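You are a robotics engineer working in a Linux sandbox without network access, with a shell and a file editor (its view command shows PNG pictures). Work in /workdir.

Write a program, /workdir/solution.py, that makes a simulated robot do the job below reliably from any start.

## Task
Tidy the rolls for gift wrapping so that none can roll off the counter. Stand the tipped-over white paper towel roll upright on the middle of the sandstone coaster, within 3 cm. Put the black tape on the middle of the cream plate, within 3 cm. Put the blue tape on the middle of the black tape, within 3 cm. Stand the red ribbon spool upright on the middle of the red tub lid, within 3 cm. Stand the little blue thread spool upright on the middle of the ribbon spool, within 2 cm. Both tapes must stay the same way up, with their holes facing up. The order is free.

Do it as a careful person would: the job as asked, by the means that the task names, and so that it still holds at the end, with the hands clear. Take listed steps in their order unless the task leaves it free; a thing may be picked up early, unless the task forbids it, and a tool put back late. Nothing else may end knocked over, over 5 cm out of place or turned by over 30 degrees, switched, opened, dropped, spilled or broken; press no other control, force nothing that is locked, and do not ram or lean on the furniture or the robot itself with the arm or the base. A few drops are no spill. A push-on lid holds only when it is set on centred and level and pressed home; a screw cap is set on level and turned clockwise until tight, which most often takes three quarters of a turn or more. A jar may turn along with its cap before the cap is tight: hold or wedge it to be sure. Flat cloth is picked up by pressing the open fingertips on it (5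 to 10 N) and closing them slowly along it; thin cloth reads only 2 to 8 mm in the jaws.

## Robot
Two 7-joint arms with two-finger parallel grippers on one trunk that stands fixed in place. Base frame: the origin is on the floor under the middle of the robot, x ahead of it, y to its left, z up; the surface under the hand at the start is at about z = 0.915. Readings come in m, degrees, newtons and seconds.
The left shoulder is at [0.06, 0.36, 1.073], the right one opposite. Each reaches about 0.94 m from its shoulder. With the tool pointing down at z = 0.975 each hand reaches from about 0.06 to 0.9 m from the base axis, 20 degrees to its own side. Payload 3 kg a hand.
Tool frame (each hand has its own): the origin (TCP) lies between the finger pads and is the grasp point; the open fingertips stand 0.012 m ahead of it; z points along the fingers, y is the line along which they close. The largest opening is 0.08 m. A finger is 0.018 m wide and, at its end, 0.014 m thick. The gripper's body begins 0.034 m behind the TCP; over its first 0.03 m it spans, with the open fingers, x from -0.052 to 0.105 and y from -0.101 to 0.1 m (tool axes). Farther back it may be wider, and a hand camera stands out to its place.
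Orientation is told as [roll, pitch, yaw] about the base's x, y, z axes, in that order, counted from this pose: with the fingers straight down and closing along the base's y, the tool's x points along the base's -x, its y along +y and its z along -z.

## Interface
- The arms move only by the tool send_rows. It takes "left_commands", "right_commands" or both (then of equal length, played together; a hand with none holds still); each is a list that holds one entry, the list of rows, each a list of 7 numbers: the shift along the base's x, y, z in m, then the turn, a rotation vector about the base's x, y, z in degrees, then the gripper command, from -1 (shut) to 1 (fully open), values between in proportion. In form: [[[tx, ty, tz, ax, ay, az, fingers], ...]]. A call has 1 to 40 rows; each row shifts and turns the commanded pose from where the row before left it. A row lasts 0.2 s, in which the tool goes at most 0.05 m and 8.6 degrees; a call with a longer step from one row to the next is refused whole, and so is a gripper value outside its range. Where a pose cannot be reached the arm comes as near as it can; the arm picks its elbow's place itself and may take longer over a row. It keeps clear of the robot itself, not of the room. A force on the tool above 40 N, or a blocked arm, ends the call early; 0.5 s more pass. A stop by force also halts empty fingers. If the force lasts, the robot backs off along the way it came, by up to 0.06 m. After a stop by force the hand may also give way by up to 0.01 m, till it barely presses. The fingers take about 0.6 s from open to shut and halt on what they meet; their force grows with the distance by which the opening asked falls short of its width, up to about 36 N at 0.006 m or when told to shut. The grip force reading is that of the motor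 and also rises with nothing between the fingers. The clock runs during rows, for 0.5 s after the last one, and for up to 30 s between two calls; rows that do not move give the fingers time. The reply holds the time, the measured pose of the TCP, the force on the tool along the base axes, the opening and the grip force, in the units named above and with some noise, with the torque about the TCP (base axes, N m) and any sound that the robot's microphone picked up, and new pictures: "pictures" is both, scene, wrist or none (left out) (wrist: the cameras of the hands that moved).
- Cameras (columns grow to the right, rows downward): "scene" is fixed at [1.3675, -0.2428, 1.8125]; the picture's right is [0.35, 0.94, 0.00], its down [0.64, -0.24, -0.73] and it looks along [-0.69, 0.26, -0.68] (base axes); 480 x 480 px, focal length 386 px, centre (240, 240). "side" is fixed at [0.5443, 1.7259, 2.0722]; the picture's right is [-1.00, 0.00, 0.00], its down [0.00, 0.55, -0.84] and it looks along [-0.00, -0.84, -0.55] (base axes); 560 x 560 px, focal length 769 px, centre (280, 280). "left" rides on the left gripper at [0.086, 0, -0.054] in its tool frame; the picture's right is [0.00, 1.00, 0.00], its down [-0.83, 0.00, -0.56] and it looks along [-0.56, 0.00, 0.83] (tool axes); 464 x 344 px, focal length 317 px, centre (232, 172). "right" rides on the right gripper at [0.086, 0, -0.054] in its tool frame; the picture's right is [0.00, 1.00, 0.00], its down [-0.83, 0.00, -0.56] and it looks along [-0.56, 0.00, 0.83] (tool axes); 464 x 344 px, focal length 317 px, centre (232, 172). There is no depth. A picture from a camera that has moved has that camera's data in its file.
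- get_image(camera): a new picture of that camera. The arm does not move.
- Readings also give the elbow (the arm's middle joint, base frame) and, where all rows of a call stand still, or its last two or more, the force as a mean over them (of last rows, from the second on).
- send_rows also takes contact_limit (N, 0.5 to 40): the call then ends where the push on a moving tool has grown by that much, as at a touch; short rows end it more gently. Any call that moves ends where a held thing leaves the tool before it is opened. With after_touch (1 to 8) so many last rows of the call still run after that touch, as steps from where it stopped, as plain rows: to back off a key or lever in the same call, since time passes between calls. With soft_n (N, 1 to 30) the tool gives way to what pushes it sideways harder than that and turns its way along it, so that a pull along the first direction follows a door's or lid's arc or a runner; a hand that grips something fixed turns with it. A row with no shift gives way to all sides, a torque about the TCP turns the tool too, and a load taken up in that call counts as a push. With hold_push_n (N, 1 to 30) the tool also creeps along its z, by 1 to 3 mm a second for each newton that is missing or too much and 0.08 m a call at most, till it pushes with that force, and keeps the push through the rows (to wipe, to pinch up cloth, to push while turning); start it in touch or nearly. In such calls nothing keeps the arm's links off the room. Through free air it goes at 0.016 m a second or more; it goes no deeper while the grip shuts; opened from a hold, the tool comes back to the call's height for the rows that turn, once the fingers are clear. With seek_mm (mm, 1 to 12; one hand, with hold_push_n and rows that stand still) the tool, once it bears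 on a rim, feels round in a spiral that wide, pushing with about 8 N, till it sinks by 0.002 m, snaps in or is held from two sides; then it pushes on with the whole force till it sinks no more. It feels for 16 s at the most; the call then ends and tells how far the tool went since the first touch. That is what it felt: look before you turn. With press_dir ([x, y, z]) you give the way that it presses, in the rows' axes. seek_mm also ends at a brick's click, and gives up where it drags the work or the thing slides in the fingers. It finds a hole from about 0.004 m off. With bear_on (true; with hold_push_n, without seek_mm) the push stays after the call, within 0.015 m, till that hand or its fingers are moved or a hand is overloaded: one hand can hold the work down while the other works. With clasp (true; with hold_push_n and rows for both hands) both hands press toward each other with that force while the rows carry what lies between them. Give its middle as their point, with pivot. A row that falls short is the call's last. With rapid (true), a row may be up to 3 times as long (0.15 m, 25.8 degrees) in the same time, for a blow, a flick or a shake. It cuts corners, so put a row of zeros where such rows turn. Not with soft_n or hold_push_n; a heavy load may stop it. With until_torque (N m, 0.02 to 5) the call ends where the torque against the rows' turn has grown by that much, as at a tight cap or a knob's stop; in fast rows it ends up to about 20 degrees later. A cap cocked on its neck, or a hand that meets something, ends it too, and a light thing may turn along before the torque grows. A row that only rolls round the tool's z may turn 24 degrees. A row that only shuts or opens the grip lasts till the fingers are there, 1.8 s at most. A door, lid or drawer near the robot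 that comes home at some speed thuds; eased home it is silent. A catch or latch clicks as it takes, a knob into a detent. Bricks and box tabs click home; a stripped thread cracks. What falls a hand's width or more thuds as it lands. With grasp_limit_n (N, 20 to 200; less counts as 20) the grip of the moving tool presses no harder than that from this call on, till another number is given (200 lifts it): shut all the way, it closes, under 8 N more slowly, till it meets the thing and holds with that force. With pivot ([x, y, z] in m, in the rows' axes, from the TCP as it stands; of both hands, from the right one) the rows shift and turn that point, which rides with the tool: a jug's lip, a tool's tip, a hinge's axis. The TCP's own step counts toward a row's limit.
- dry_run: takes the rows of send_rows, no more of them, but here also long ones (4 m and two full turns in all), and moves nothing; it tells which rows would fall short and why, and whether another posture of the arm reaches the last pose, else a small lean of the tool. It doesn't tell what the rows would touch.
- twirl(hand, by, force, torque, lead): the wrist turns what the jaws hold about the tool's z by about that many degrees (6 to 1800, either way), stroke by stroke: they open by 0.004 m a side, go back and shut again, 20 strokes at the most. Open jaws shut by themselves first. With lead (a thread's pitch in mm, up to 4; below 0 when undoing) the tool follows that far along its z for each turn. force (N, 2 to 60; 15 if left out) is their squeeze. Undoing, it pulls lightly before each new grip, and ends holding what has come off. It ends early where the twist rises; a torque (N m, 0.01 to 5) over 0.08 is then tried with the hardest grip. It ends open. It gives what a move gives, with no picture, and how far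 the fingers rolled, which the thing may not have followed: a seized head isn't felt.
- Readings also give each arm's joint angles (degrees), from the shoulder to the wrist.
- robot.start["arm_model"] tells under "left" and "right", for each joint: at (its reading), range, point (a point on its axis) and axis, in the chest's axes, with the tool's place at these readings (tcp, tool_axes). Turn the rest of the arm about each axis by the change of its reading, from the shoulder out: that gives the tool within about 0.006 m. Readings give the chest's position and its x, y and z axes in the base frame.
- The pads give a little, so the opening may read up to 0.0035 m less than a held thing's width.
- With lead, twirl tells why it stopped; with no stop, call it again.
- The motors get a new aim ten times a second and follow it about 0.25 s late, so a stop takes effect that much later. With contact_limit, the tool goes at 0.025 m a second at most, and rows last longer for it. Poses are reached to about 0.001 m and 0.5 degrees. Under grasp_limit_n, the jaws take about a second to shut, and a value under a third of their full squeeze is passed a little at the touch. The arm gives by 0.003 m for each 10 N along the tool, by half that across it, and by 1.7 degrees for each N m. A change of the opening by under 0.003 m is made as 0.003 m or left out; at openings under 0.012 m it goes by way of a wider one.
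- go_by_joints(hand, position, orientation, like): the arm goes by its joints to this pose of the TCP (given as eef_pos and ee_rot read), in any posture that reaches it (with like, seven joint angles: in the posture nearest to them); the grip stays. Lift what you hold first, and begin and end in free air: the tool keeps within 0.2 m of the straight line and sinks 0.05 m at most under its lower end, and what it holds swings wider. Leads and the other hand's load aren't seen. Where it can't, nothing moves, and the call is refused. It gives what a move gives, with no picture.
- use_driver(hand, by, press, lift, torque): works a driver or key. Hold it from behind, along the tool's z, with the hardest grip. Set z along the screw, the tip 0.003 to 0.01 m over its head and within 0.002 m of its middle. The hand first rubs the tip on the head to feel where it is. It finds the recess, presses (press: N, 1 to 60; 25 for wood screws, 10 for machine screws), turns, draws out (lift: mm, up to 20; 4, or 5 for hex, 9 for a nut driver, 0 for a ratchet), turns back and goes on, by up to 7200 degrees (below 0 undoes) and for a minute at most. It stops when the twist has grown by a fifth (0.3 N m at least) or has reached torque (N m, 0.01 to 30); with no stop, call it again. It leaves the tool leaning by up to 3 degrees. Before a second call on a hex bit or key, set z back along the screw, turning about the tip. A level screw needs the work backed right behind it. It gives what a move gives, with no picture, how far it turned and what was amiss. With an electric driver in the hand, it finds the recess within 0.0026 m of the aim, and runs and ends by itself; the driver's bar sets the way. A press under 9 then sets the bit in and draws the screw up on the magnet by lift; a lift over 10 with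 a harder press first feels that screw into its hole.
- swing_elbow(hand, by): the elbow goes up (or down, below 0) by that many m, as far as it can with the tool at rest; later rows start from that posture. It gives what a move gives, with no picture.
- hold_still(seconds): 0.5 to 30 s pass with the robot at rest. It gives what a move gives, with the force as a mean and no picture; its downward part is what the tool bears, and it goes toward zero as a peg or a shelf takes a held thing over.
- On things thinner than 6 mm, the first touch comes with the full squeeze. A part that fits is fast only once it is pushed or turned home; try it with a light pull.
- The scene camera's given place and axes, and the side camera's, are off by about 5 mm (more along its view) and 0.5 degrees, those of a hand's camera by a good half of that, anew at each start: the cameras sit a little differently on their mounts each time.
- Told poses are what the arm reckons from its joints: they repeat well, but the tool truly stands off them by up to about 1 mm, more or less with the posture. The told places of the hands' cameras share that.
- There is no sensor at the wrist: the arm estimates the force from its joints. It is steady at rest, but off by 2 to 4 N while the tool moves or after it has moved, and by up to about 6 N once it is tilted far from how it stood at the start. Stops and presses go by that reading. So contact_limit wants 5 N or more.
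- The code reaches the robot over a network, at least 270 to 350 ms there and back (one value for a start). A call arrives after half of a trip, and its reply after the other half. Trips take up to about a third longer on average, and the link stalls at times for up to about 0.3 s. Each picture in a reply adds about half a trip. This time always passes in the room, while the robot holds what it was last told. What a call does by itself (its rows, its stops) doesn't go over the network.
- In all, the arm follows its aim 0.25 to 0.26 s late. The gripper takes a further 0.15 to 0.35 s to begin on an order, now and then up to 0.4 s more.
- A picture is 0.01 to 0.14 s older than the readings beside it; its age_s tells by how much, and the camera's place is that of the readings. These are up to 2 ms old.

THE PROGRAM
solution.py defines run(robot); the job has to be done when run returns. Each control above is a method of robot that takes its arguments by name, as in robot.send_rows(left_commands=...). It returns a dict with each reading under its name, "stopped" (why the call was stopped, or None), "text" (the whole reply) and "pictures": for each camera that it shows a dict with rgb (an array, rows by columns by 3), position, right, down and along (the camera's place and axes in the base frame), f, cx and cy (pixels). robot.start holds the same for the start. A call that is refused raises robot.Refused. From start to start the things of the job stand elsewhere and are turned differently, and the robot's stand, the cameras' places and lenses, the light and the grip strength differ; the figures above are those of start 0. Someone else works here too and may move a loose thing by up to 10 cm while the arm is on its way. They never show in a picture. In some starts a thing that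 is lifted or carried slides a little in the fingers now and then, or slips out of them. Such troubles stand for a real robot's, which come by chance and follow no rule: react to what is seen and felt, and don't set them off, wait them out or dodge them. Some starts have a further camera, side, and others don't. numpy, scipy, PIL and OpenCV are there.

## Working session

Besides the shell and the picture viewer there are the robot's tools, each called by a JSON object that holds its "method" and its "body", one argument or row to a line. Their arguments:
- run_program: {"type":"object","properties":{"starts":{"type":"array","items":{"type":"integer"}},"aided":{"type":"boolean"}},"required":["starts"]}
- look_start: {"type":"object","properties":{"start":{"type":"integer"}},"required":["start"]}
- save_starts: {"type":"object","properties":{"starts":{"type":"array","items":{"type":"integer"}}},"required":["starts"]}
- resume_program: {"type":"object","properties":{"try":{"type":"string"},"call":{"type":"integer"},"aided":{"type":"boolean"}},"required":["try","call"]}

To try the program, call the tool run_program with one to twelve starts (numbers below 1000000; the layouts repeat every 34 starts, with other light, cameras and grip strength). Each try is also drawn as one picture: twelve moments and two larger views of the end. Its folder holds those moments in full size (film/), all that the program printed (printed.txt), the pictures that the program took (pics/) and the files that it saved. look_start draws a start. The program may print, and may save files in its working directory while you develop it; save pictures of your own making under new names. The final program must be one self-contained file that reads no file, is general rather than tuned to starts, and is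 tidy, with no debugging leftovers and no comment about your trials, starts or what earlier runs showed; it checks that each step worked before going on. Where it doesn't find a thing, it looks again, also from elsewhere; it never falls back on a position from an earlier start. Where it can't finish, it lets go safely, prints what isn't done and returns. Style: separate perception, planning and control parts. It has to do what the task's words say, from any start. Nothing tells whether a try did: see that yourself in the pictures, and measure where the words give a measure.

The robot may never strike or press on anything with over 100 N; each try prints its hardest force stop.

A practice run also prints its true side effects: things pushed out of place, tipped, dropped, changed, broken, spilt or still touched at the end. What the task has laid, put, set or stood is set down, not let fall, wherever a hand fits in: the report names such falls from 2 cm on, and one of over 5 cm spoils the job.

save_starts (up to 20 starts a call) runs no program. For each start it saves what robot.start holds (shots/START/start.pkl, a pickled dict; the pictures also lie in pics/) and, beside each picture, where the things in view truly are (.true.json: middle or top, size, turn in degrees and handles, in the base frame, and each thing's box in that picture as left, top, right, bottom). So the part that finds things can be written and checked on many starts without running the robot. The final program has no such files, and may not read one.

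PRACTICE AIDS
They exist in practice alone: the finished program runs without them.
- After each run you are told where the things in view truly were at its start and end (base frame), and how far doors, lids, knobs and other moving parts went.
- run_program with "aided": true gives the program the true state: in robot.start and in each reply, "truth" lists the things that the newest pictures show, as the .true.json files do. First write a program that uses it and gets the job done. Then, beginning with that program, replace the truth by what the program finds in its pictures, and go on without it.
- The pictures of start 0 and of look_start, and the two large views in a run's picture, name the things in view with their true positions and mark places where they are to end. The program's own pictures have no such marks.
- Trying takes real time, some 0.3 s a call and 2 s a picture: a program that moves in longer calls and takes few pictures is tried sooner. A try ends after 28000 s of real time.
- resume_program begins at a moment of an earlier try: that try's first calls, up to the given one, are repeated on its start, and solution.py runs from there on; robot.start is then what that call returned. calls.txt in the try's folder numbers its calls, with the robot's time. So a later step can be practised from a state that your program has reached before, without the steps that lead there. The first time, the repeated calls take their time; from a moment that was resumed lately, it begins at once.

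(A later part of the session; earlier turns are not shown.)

```bash
cd /workdir && cat src/d_sight.py src/d_relief.py
```

```text
# ======================================================================================
# Perception: taking pictures and keeping track of the things
# ======================================================================================

GOOD_FIT = 0.45         # the quality that a thing needs to count as found
FAIR_FIT = 0.3          # and to count as still being where it was
ENOUGH_WEIGHT = 0.22    # the weight of evidence that it needs to count as found
SURE_WEIGHT = 0.35      # and to correct its place by a little
BASES = (PLATE, COASTER, LID, BLACK_TAPE, BLUE_TAPE, RIBBON)
MOVABLE = (BLACK_TAPE, BLUE_TAPE, RIBBON, THREAD, ROLL)
# A finger from the side: (outward from its pad, along the tool).
FINGER_OUTLINE = ((-0.002, 0.014), (0.017, 0.014), (-0.002, -0.008), (0.005, -0.034),
                  (0.03, -0.034), (0.03, -0.018))


class Cameras:
    """Takes shots that are corrected for each camera's mount and colour cast."""

    def __init__(self, rig):
        self.rig = rig
        self.fixed = [name for name in rig.reading['pictures'] if name not in HANDS]
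        self.names = [*HANDS, *self.fixed]
        self.mounts, self.counter = {}, {}

    def raw(self, camera):
        shot = Shot(camera, self.rig.robot.get_image(camera=camera)['pictures'][camera])
        for hand in HANDS:
            if hand != camera:
                shot.hide_balls(*self.rig.balls(hand))
                continue
            pad = self.rig.opening(hand) / 2
            finger = np.array([[x, pad + y, z] for x in (-0.012, 0.012) for y, z in FINGER_OUTLINE])
            for side in (-1, 1):
                shot.hide(self.rig.pose(hand).to_base(finger * [1, side, 1]))
        return shot

    def corrected(self, shot):
        shot = shot.remounted(self.mounts[shot.camera])
        usual, now = self.counter[shot.camera], counter_colour(shot)
        shot.colours = sort_colours(shot, usual if now is None else usual * now.mean() / usual.mean())
        return shot

    def take_one(self, camera):
        return self.corrected(self.raw(camera))

    def take(self, cameras):
        return [self.take_one(camera) for camera in cameras]

    def calibrated(self, shots):
        """Learn the mounts and colour casts from these raw shots, and return them corrected."""
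        self.mounts = calibrate(shots)
        for camera in self.mounts:
            mine = [shot for shot in shots if shot.camera == camera]
            colours = [colour for colour in map(counter_colour, mine) if colour is not None]
            self.counter[camera] = np.median(colours or [mine[0].rgb.mean(axis=(0, 1))], axis=0)
        return [self.corrected(shot) for shot in shots]


def rests_on(thing, base):
    return (thing.kind in MOVABLE and thing.kind is not base.kind and thing.centre[2] > base.centre[2]
            and gap(thing.centre, base.centre) < base.kind.radius
            and abs(thing.centre[2] - thing.half_height - base.seat[2]) < 0.012)


class Scene:
    """Where the things that are not in a hand were last seen, and which of them are in doubt."""

    def __init__(self, rig):
        self.rig, self.things, self.lost = rig, {}, set()

    def pile_on(self, base):
        """The things that rest on this one, or on those."""
        first = [thing for thing in self.things.values() if rests_on(thing, base)]
        return first + [thing for lower in first for thing in self.pile_on(lower)]

    def base_of(self, thing):
        return next((base for base in self.things.values() if rests_on(thing, base)), None)

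    def note(self, thing):
        """Keep a sighting. What stood on the thing has moved with it; what was under it may have."""
        before = self.things.get(thing.kind)
        if before and gap(before.centre, thing.centre) > 0.015:
            for upper in self.pile_on(before):
                self.things[upper.kind] = replace(upper, centre=upper.centre + thing.centre - before.centre)
            if self.base_of(before):
                self.lost.add(self.base_of(before).kind)
        self.things[thing.kind] = thing
        self.lost.discard(thing.kind)
        return thing

    def clear_view(self, shots, kind):
        """The shots without what is held, and without the things that stand on this one."""
        bodies = [held.rims(0.004) for held in map(self.rig.held, HANDS) if held]
        if kind in self.things:
            bodies += [thing.rims(0.002) for thing in self.pile_on(self.things[kind])]
        return [shot.without(bodies) for shot in shots]

    def ground(self, thing):
        base = self.base_of(thing)
        return base.kind.colour if base else None

    def candidates(self, kind, shots, middle, extent):
        """The best fit on the counter and on each thing there, both standing and lying."""
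        if kind not in MOVABLE:
            return [search(kind, shots, COUNTER_Z + TUB_HEIGHT * (kind is LID), middle, extent)]
        above = [thing.kind for thing in self.pile_on(self.things[kind])] if kind in self.things else []
        bases = [base for base in self.things.values()
                 if base.kind in BASES and base.kind not in above + [kind] and base.lean < 20
                 and np.all(np.abs(base.centre - middle)[:2] < np.add(extent, base.kind.radius))]
        solid = [base for base in bases if base.kind.core < kind.radius]
        fits = []
        for lying in (False,) if kind.core else (False, True):
            fit = search(kind, shots, COUNTER_Z, middle, extent, lying)
            if fit and all(gap(fit.centre, base.centre) > base.kind.radius - 0.01 for base in solid):
                fits.append(fit)
            for base in bases:
                fit = search(kind, shots, base.seat[2], base.centre, base.kind.radius, lying, base.kind.colour)
                if fit and rests_on(fit, base):
                    fits.append(fit)
        return fits

    def find(self, kind, shots, middle, extent):
        """Search a region for a thing in any posture. Returns it, or None."""
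        shots = self.clear_view(shots, kind)
        fits = [fit for fit in self.candidates(kind, shots, np.r_[middle[:2], 0], extent)
                if fit and fit.quality > GOOD_FIT and fit.weight > ENOUGH_WEIGHT]
        if not fits:
            self.lost.add(kind)
            return None
        return self.note(max(fits, key=lambda fit: fit.weight))

    def track(self, kind, shots):
        """Look for a thing where it was, or slid from there. Returns it, or None."""
        known, shots = self.things[kind], self.clear_view(shots, kind)
        ground, lying = self.ground(known), known.lean > 55
        shifts = [unit(np.cross(known.axis, UP))] if lying and kind is ROLL else np.eye(3)[:2]
        near = refine(known, shots, shifts, [UP] * lying, 0.005, ground)
        slid = search(kind, shots, known.centre[2] - known.half_height, known.centre, 0.13, lying, ground)
        if (slid and slid.quality > GOOD_FIT and slid.weight > 1.25 * near.weight + 0.03
                and (slid.weight > SURE_WEIGHT or gap(slid.centre, known.centre) > 0.025)):
            return self.note(slid)
        if near.quality > FAIR_FIT:
            return self.note(near if near.weight > SURE_WEIGHT else known)
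        self.lost.add(kind)
        return None

    def look_closely(self, kind, shots):
        """Fit a thing's height and lean too, in case it has come to rest aslant on something."""
        known, shots = self.things[kind], self.clear_view(shots, kind)
        ground = self.ground(known)
        known = judged(known, shots, ground)
        free = refine(known, shots, np.eye(3), across(known.axis), 0.01, ground)
        if free.weight > 1.2 * known.weight + 0.05:
            self.things[kind] = free

    def in_hand(self, hand, shots):
        """The load as it sits in the jaws now, if it has clearly slid or turned between them."""
        pose, load = self.rig.pose(hand), self.rig.loads[hand]
        deeper = np.cross(load.axis, [0, 1, 0])
        tilts, slides, depths = np.array([(0, 0, 0), *itertools.product(
            range(-60, 61, 3), np.linspace(-0.12, 0.12, 25), np.linspace(-0.02, 0.02, 5))]).T[..., None]
        turns = Rotation.from_rotvec(tilts * [0, 1, 0], degrees=True)
        centres, axes = turns.apply(load.centre + slides * load.axis + depths * deeper), turns.apply(load.axis)
        squeezed = replace(load.kind, radius=0.9 * load.kind.radius)
        scores = Guesses(squeezed, pose.to_base(centres), axes @ pose.R.T, 0 * tilts[:, 0]).evidence(shots, 0.006, 12)
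        best = np.argmax(scores * np.where(tilts[:, 0], 0.85, 1))
        return Thing(load.kind, centres[best], axes[best]) if scores[best] > 1.25 * scores[0] + 0.1 else None


# ======================================================================================
# Perception: everything else that stands on the counter
# ======================================================================================

def disc(radius):
    return cv2.getStructuringElement(cv2.MORPH_ELLIPSE, (2 * radius + 1,) * 2)


def bare_counter(shots, grid):
    """For each shot, the cells in which it sees the same speckles as a shot from elsewhere."""
    flats, covers = zip(*(speckles(shot, grid, COUNTER_Z) for shot in shots))
    flats = [np.tanh(flat / (0.7 * flat[cover].std() + 1e-6)) for flat, cover in zip(flats, covers)]

    def around(image):
        return cv2.GaussianBlur(image, (0, 0), 2.5)
    strengths = [np.sqrt(around(flat * flat) + 0.02) for flat in flats]
    agreed = np.zeros((len(shots),) + grid.shape, np.uint8)
    for a, b in itertools.combinations(range(len(shots)), 2):
        if gap(shots[a].origin, shots[b].origin) > 0.11:
            same = (around(flats[a] * flats[b]) > 0.7 * strengths[a] * strengths[b]) & covers[a] & covers[b]
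            agreed[[a, b]] |= cv2.morphologyEx(same.astype(np.uint8), cv2.MORPH_OPEN, disc(4))
    for mask in agreed:
        _, labels, stats, _ = cv2.connectedComponentsWithStats(mask)
        mask[stats[labels, cv2.CC_STAT_AREA] * grid.cell ** 2 < 0.007] = 0
    return agreed


def footprint(things, grid):
    covered = np.zeros(grid.shape, np.uint8)
    for thing in things:
        corners = np.round(grid.index(thing.rims(0.01))[:, ::-1]).astype(np.int32)
        cv2.fillConvexPoly(covered, cv2.convexHull(corners), 1)
    return covered > 0


def flat_paper(shots, grid, roll):
    """The cells that look white from nearly everywhere and adjoin the roll's cells."""
    white = sum(shot.from_above(shot.colours['white'] * shot.usable, grid, COUNTER_Z) > 128
                for shot in shots)
    views = sum(shot.from_above(shot.usable * np.uint8(255), grid, COUNTER_Z) > 128 for shot in shots)
    return ndimage.binary_propagation(roll, mask=(white >= 3) & (white >= 0.6 * views))


class Relief:
    """How high things may stand on each cell, apart from the things of the job.

    The room along a ray that ends on bare counter is empty. All that is left over counts as
    taken, so that clear glass is kept clear of as well.
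    """
    TALLEST = 0.30

    def __init__(self, shots, things):
        fine, self.grid = Grid(0.003), Grid(0.01)
        rises = np.arange(0, self.TALLEST, 0.01, dtype=np.float32)
        empty = np.zeros((len(rises),) + self.grid.shape, bool)
        for shot, mask in zip(shots, bare_counter(shots, fine)):
            ends = shot.into_picture(cv2.erode(mask, disc(2)) * np.uint8(255), fine, COUNTER_Z)
            empty |= np.array([shot.from_above(ends, self.grid, COUNTER_Z + rise) > 200 for rise in rises])

        known = footprint(things, self.grid)
        paper = flat_paper([shot for shot in shots if shot.camera in HANDS], self.grid,
                           footprint([thing for thing in things if thing.kind is ROLL], self.grid))
        self.counter = (empty[0] | known) & ~paper
        front = int(np.percentile(self.counter.argmax(axis=0)[self.counter.any(axis=0)], 40))
        self.front = self.grid.place((front, 0))[0]
        unknown = ~ndimage.binary_dilation(known | paper)
        unknown[:front + 3] = False

        # Columns that reach down to the counter, then what overhangs round them.
        columns = np.where(empty.any(axis=0), rises[empty.argmax(axis=0)], rises[-1]) * unknown
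        columns = cv2.morphologyEx(columns, cv2.MORPH_OPEN, disc(2))
        taken = ~empty & (rises[:, None, None] < cv2.dilate(columns, disc(5)))
        heights = (taken * (rises[:, None, None] + 0.01)).max(axis=0) * ~known
        # Slanting rays leave a pointed roof over each tall thing, which is cut down.
        self.heights = np.maximum(cv2.morphologyEx(heights, cv2.MORPH_OPEN, disc(4)),
                                  heights - np.clip(heights - 0.11, 0, 0.05))
```

```bash
cd /workdir && cat src/g_rig.py src/h_job.py
```

```text
# ======================================================================================
# Control: moving the arms and the jaws
# ======================================================================================

class Setback(Exception):
    """A step did not work out; the job looks again and starts the step anew."""


class Rig:
    """The robot, with its last readings and what each hand holds (in its tool frame)."""
    FREE, LADEN, CAREFUL = (0.04, 7.), (0.026, 5.5), (0.015, 3.)

    def __init__(self, robot):
        self.robot, self.reading = robot, robot.start
        chest = np.array(robot.start['chest position']), np.array(robot.start['chest axes'])
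        self.arms = {hand: Arm(robot.start['arm_model'][hand], *chest) for hand in HANDS}
        self.jaws = dict.fromkeys(HANDS, FULL_OPENING)
        self.loads = dict.fromkeys(HANDS)

    def pose(self, hand):
        return Pose.from_reading(self.reading[f'{hand}_eef_pos'], self.reading[f'{hand}_ee_rot'])

    def posture(self, hand):
        return np.radians(self.reading[f'{hand}_joint angles'])

    def opening(self, hand):
        return self.reading[f'{hand}_grip_width']

    def held(self, hand):
        """What this hand holds, in the base frame, or None."""
        return self.loads[hand] and self.loads[hand].out_of_tool(self.pose(hand))

    def balls(self, hand):
        (centres,), radii = self.arms[hand].balls(self.posture(hand)[None], self.opening(hand))
        return centres, radii

    def row(self, hand, shift=(0, 0, 0), swing=(0, 0, 0)):
        return [float(value) for value in (*shift, *swing, 2 * self.jaws[hand] / FULL_OPENING - 1)]

    def rows(self, hand, waypoints, pace, least=0):
        rows = []
        for a, b in zip([self.pose(hand)] + waypoints, waypoints):
            shift, swing = a.step_to(b)
            need = max(np.linalg.norm(shift) / pace[0], np.linalg.norm(swing) / pace[1])
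            count = max(least, int(np.ceil(need)) if need > 0.01 else 0)
            rows += [self.row(hand, shift / count, swing / count) for _ in range(count)]
        return rows

    def send(self, commands, **options):
        """Play rows for one hand or both. Returns why they were stopped, or None."""
        for first in range(0, max(map(len, commands.values())), 40):
            self.reading = self.robot.send_rows(
                **{f'{hand}_commands': [rows[first:first + 40]] for hand, rows in commands.items()}, **options)
            if self.reading['stopped']:
                return self.reading['stopped']
        return None

    def move(self, hand, waypoints, pace=None):
        """Move through free air, and make sure of having arrived with the load still in hand."""
        pace = pace or (self.LADEN if self.loads[hand] else self.FREE)
        stopped = self.send({hand: self.rows(hand, waypoints, pace)})
        self.check_load(hand)
        shift, swing = self.pose(hand).step_to(waypoints[-1])
        if stopped or np.linalg.norm(shift) > 0.015 or np.linalg.norm(swing) > 6:
            raise Setback(f'the {hand} hand did not arrive ({stopped or "out of reach"})')

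    def move_both(self, goals):
        count = max(len(self.rows(hand, [goal], self.FREE)) for hand, goal in goals.items())
        return self.send({hand: self.rows(hand, [goal], self.FREE, count) for hand, goal in goals.items()})

    def feel(self, hand, goal, force):
        """Move gently to the goal or to a touch. Returns whether it was a touch."""
        stopped = self.send({hand: self.rows(hand, [goal], (0.004, 2.))}, contact_limit=force)
        self.check_load(hand)
        return bool(stopped)

    def set_jaws(self, hand, opening):
        self.jaws[hand] = opening
        self.send({hand: [self.row(hand)]})

    def fits(self, hand, load):
        """Whether the jaws stand as far apart as this load is wide between them."""
        kind = load.kind
        width = kind.radius - kind.core + 0.003 if kind.core else 2 * (kind.wound_radius or kind.radius)
        width = kind.height if abs(load.axis[1]) > 0.7 else width
        return -0.3 * width - 0.002 < self.opening(hand) - width < 0.007

    def is_empty(self, hand):
        return self.opening(hand) < 0.004

    def check_load(self, hand):
        load = self.loads[hand]
        if load and ('left the tool' in str(self.reading['stopped']) or self.is_empty(hand)):
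            raise Setback(f'the {load.kind.name} slipped')

    def raise_elbow(self, hand):
        try:
            self.reading = self.robot.swing_elbow(hand=hand, by=0.3)
        except self.robot.Refused:
            pass


# ======================================================================================
# The job
# ======================================================================================

@dataclass(frozen=True)
class Step:
    kind: Kind
    base: Kind
    tolerance: float

    def __str__(self):
        return f'the {self.kind.name} upright on the middle of the {self.base.name}'


PILES = ((Step(BLACK_TAPE, PLATE, 0.03), Step(BLUE_TAPE, BLACK_TAPE, 0.03)),
         (Step(RIBBON, LID, 0.03), Step(THREAD, RIBBON, 0.02)),
         (Step(ROLL, COASTER, 0.03),))
STEPS = sum(PILES, ())
ATTEMPTS = 8

# Poses (x, y, z, pitch, yaw) of the left hand; the right hand takes their mirror images.
SURVEY = ((0.44, 0.21, 1.40, 20, -10), (0.43, 0.58, 1.40, 20, 0), (0.58, 0.64, 1.36, 15, -65),
          (0.77, 0.58, 1.34, 38, -145), (0.79, 0.28, 1.35, 38, -172), (0.60, 0.42, 1.36, 10, -110),
          (0.56, 0.22, 1.36, 5, -30))
REST = (0.40, 0.52, 1.36, 10, 0)
COUNTER_MIDDLE, COUNTER_EXTENT = np.array([0.62, 0., COUNTER_Z]), (0.42, 0.8)


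def mirrored(hand, x, y, z, pitch, yaw):
    return Pose.from_reading([x, SIDE[hand] * y, z], [0, pitch, SIDE[hand] * yaw])


class Job:
    def __init__(self, robot):
        self.rig = Rig(robot)
        self.cameras, self.scene = Cameras(self.rig), Scene(self.rig)
        self.things, self.lost = self.scene.things, self.scene.lost
        self.planner, self.dropped = None, set()

    # ---- Looking -----------------------------------------------------------------------

    def sweep(self, take):
        """Shots of the whole counter, taken with both hands well above everything on it."""
        self.rig.move_both({hand: self.rig.pose(hand).at_height(1.35) for hand in HANDS})
        shots = []
        for pose in SURVEY:
            self.rig.move_both({hand: mirrored(hand, *pose) for hand in HANDS})
            shots += [take(hand) for hand in HANDS]
        self.rig.move_both({hand: mirrored(hand, *REST) for hand in HANDS})
        for hand in HANDS:
            self.rig.raise_elbow(hand)
        return shots + [take(camera) for camera in self.cameras.fixed]

    def survey(self):
        shots = self.cameras.calibrated(self.sweep(self.cameras.raw))
        from_hands = [shot for shot in shots if shot.camera in HANDS]
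        for kind in (PLATE, COASTER, LID) + MOVABLE:
            self.scene.find(kind, from_hands, COUNTER_MIDDLE, COUNTER_EXTENT)
        self.planner = Planner(self.rig, Clutter(Relief(shots, self.things.values())), self.things)

    def turn_to(self, target, hands=HANDS, seen_from=()):
        """Point the camera of the nearer of these hands at the target. Returns that hand, in a list."""
        for hand in sorted(hands, key=lambda hand: -SIDE[hand] * target.centre[1]):
            pose = self.planner.viewpoint(hand, target, seen_from)
            if pose:
                self.go(hand, pose)
                return [hand]
        return []

    def find_again(self, kind):
        """Look for a thing from several sides of where it should be, and then everywhere."""
        shots, found = [], None
        if kind in self.things:
            spot = self.things[kind]
            for extent in (None, 0.16, 0.32):
                shots += self.cameras.take(self.turn_to(spot, seen_from=[shot.origin for shot in shots]))
                if extent and (found := self.scene.find(kind, shots, spot.centre, extent)):
                    break
        if not found:
            self.rest()
            shots += self.sweep(self.cameras.take_one)
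            if not self.scene.find(kind, shots, COUNTER_MIDDLE, COUNTER_EXTENT):
                raise Setback(f'the {kind.name} is nowhere to be seen')
        self.scene.look_closely(kind, shots)

    def sight(self, kind, cameras):
        """Where a thing is now, or None. If it has moved, it is followed for as long as it still does."""
        misses = 0
        for _ in range(8):
            before = self.things[kind]
            seen = self.scene.track(kind, self.cameras.take(cameras))
            misses += not seen
            if misses > 1 or seen and gap(seen.centre, before.centre) < 0.006:
                break
        return seen

    def still_at(self, base, seat, tolerance, watcher):
        """Whether the base under a load is where it was. If it is hidden, the free hand looks again."""
        seen = self.sight(base, self.cameras.names)
        if not seen:
            self.turn_to(self.things[base], [watcher], [self.rig.pose(watcher).to_base(CAMERA_PLACE)])
            seen = self.sight(base, self.cameras.names)
        if not seen:
            raise Setback(f'the {base.name} is not where it was')
        return gap(seen.seat, seat) < tolerance

    # ---- Moving ------------------------------------------------------------------------

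    def go(self, hand, pose):
        cost, waypoints, _ = self.planner.route(hand, pose, FULL_OPENING)
        if cost > BARRED:
            raise Setback(f'the {hand} hand has no clear way')
        self.rig.move(hand, waypoints)

    def rest(self, hands=HANDS):
        for hand in sorted(hands, key=lambda hand: -self.rig.pose(hand).p[2]):
            pose = mirrored(hand, *REST)
            if np.linalg.norm(self.rig.pose(hand).p - pose.p) > 0.02:
                self.rig.move(hand, self.planner.route(hand, pose, FULL_OPENING)[1])
                self.rig.raise_elbow(hand)

    def pick(self, hand, kind, grasp):
        rig, planned = self.rig, self.things[kind]
        rig.jaws[hand] = clear_opening(kind)
        self.go(hand, grasp.back(grasp.look_from))
        for distance in (grasp.pause_at, grasp.pause_at - 0.008):
            seen = self.sight(kind, [hand] + self.cameras.fixed * (kind is ROLL))
            aimed = grasp.following(planned, seen or planned)
            shift, swing = grasp.pose.step_to(aimed.pose)
            if not seen or np.linalg.norm(shift) > 0.015 or np.linalg.norm(swing) > 8:
                rig.move(hand, [grasp.back(grasp.look_from)])
                raise Setback(f'the {kind.name} is not where it was')
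            rig.move(hand, [aimed.back(distance)], rig.CAREFUL)
        blocked = rig.feel(hand, aimed.pose, 8) and np.linalg.norm(rig.pose(hand).p - aimed.pose.p) > 0.005
        if not blocked:
            rig.set_jaws(hand, 0.)
        load = self.things[kind].into_tool(rig.pose(hand))
        if blocked or not rig.fits(hand, load):
            self.lost.add(kind)
            self.planner.failed_grasps.append(aimed.pose)
            rig.set_jaws(hand, clear_opening(kind))
            rig.move(hand, [aimed.back(grasp.look_from)], rig.CAREFUL)
            raise Setback(f'the jaws did not get hold of the {kind.name}')
        rig.loads[hand] = load
        del self.things[kind]
        rig.move(hand, [aimed.lifted()], rig.CAREFUL)

    def carry(self, hand, seat, as_it_is=False):
        """Bring the load to a little above the seat. Returns False if there is no way."""
        self.rest([other(hand)])
        cost, _, waypoints = self.planner.best_release(hand, seat, as_it_is)
        if cost > BARRED:
            return False
        self.rig.move(hand, waypoints)
        return True

    def over(self, hand, seat, height):
        """The hand's pose with the load at this height over the seat."""
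        return rested_on(self.rig.pose(hand), self.rig.loads[hand], seat).shifted(UP * height)

    def straighten(self, hand, seat):
        """The roll falls over if it is let go aslant, so its lean in the jaws is measured."""
        held = self.rig.held(hand)
        for _ in range(3 if held.kind is ROLL and held.lean < 55 else 0):
            load = self.scene.in_hand(hand, self.cameras.take(self.cameras.names))
            if not load:
                return
            self.rig.loads[hand] = load
            self.rig.move(hand, [self.over(hand, seat, LIFT)], self.rig.CAREFUL)

    def line_up(self, hand, base):
        """Bring the load close over the middle of the base, wherever that is by then."""
        for tolerance in (0.01, 0.013, 0.016, 0.019):
            seat = self.things[base].seat
            if not self.carry(hand, seat):
                raise Setback(f'the {base.name} cannot be reached with this grasp')
            self.turn_to(self.things[base], [other(hand)])
            self.straighten(hand, seat)
            if self.still_at(base, seat, tolerance, other(hand)):
                self.rig.feel(hand, self.over(hand, seat, 0.018), 6)
                if self.still_at(base, seat, tolerance, other(hand)):
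                    return seat
                self.rig.move(hand, [self.over(hand, seat, LIFT)], self.rig.CAREFUL)
        raise Setback(f'the {base.name} keeps moving')

    def set_down(self, hand, seat):
        """Lower the load until it is felt to stand, let go and draw back."""
        rig, load, down = self.rig, self.rig.loads[hand], self.over(hand, seat, 0)
        for _ in range(3):
            before = rig.pose(hand).p[2]
            if not rig.feel(hand, down.shifted(-UP * 0.016), 6):
                rig.move(hand, [down.shifted(UP * LIFT)], rig.CAREFUL)
                raise Setback(f'nothing was felt under the {load.kind.name}')
            height = rig.pose(hand).p[2]
            if height < down.p[2] + 0.003 or before - height < 0.003:
                break
        self.dropped.discard(load.kind)
        self.let_go(hand, load.out_of_tool(down))

    def let_go(self, hand, thing):
        """Open the jaws on the thing, which is then in doubt until it is seen, and draw back."""
        rig, kind = self.rig, thing.kind
        rig.loads[hand], self.things[kind] = None, thing
        self.lost.add(kind)
        rig.set_jaws(hand, clear_opening(kind))
        for by in (0.014, 0.046):
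            rig.move(hand, [backed(rig.pose(hand), by)], rig.CAREFUL)
        if farther := self.planner.retreat(hand, 0.06):
            rig.move(hand, [farther], rig.LADEN)

    def spare_places(self, thing, near):
        """Pairs of a spot on the open counter and whether a lying thing is to stay lying there."""
        spots = self.planner.free_spots(thing.kind, near)
        return [(spot, as_it_is) for as_it_is in (False, True)[:1 + (thing.lean > 55)] for spot in spots]

    def put_aside(self, hand, places=None):
        held = self.rig.held(hand)
        for spot, as_it_is in places or self.spare_places(held, held.centre):
            if self.carry(hand, spot, as_it_is):
                self.straighten(hand, spot)
                return self.set_down(hand, spot)
        raise Setback(f'there is no room for the {held.kind.name}')

    def lower_anywhere(self, hand):
        """Lower the load where it is until it is felt to rest on something."""
        held = self.rig.held(hand)
        self.rig.feel(hand, self.over(hand, np.r_[held.centre[:2], COUNTER_Z], -0.02), 6)
        self.dropped.add(held.kind)
        self.let_go(hand, self.rig.held(hand))

    def give_up_load(self, hand):
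        """Open a hand whose load is gone. What fell has to be set down properly, wherever it landed."""
        held = self.rig.held(hand)
        self.dropped.add(held.kind)
        height = self.planner.floor_under(held) + held.half_height
        self.let_go(hand, replace(held, centre=np.r_[held.centre[:2], height]))

    def free_hands(self):
        """Leave no hand holding anything, nor shut after its load has slipped out."""
        for hand, way in itertools.product(HANDS, (self.put_aside, self.lower_anywhere, self.give_up_load)):
            if self.rig.loads[hand]:
                self.rig.set_jaws(hand, 0.)
                self.guarded(self.give_up_load if self.rig.is_empty(hand) else way, hand)

    # ---- Deciding ----------------------------------------------------------------------

    def guarded(self, action, *arguments):
        """Run an action. Whatever goes wrong in it is told, and the job goes on from there."""
        try:
            action(*arguments)
        except Exception as trouble:
            print(f'{self.rig.reading["time_s"]:.0f} s: {trouble}')

    def done(self, step):
        thing, base = self.things.get(step.kind), self.things.get(step.base)
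        return bool(thing and base and not self.lost & {step.kind, step.base} and thing.lean < 10
                    and rests_on(thing, base) and gap(thing.centre, base.centre) < 0.7 * step.tolerance)

    def in_the_way(self, step):
        """A thing that has to go first, because it lies on the one to be moved or on its place."""
        seat = self.things[step.base].seat
        goal = Thing(step.kind, seat + UP * step.kind.height / 2)
        blocking = self.scene.pile_on(self.things[step.kind]) + [
            thing for kind, thing in self.things.items() if kind in MOVABLE and kind not in (step.kind, step.base)
            and thing.centre[2] > seat[2] and distance_from(goal, np.r_[thing.rims(), [thing.centre]]).min() < 0]
        return max(blocking, key=lambda thing: thing.centre[2], default=None)

    def move_aside(self, thing, toward):
        for place in self.spare_places(thing, toward):
            plan = self.planner.transfer(thing, *place)
            if plan:
                self.pick(plan.hand, thing.kind, plan.grasp)
                return self.put_aside(plan.hand, [place])
        raise Setback(f'there is no way to move the {thing.kind.name}')

    def attempt(self, step):
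        for kind in (step.base, step.kind):
            if kind in self.lost:
                self.find_again(kind)
        if self.done(step) and step.kind not in self.dropped:
            return
        thing, base = self.things[step.kind], self.things[step.base]
        self.rest()
        blocker = self.in_the_way(step)
        if blocker:
            return self.move_aside(blocker, blocker.centre)
        plan = self.planner.transfer(thing, base.seat)
        if not plan:
            return self.move_aside(thing, (thing.centre + base.centre) / 2)
        self.pick(plan.hand, step.kind, plan.grasp)
        self.set_down(plan.hand, self.line_up(plan.hand, step.base))
        self.scene.find(step.kind, self.cameras.take(HANDS), self.things[step.kind].centre, 0.05)

    def inspect(self):
        """Look at each finished pile once more, from the top down."""
        self.rest()
        for pile in PILES:
            steps = [step for step in pile if self.done(step)]
            if not steps:
                continue
            top = self.things[steps[-1].kind]
            shots = self.cameras.take(self.turn_to(top) + self.cameras.fixed)
            for step in steps:
                if step.kind.radius < 0.9 * step.base.radius:
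                    self.scene.track(step.base, shots)
            self.scene.find(top.kind, shots, top.centre, 0.05)
        self.rest()

    def next_step(self, tries):
        """The first step that is not done, unless it or the one that it builds on was given up."""
        for pile in PILES:
            step = next((step for step in pile if not self.done(step)
                         or step.kind in self.dropped and tries[step] < ATTEMPTS / 2), None)
            if step and tries[step] < ATTEMPTS:
                return step
        return None

    def work(self):
        self.survey()
        tries, inspected = dict.fromkeys(STEPS, 0), False
        while (step := self.next_step(tries)) or not inspected:
            inspected = step is None
            if step:
                tries[step] += 1
                self.guarded(self.attempt, step)
            else:
                self.guarded(self.inspect)
            self.free_hands()
        self.guarded(self.rest)


def run(robot):
    job = Job(robot)
    job.guarded(job.work)
    for step in STEPS:
        print(f'{"Done" if job.done(step) else "NOT done"}: {step}')
```

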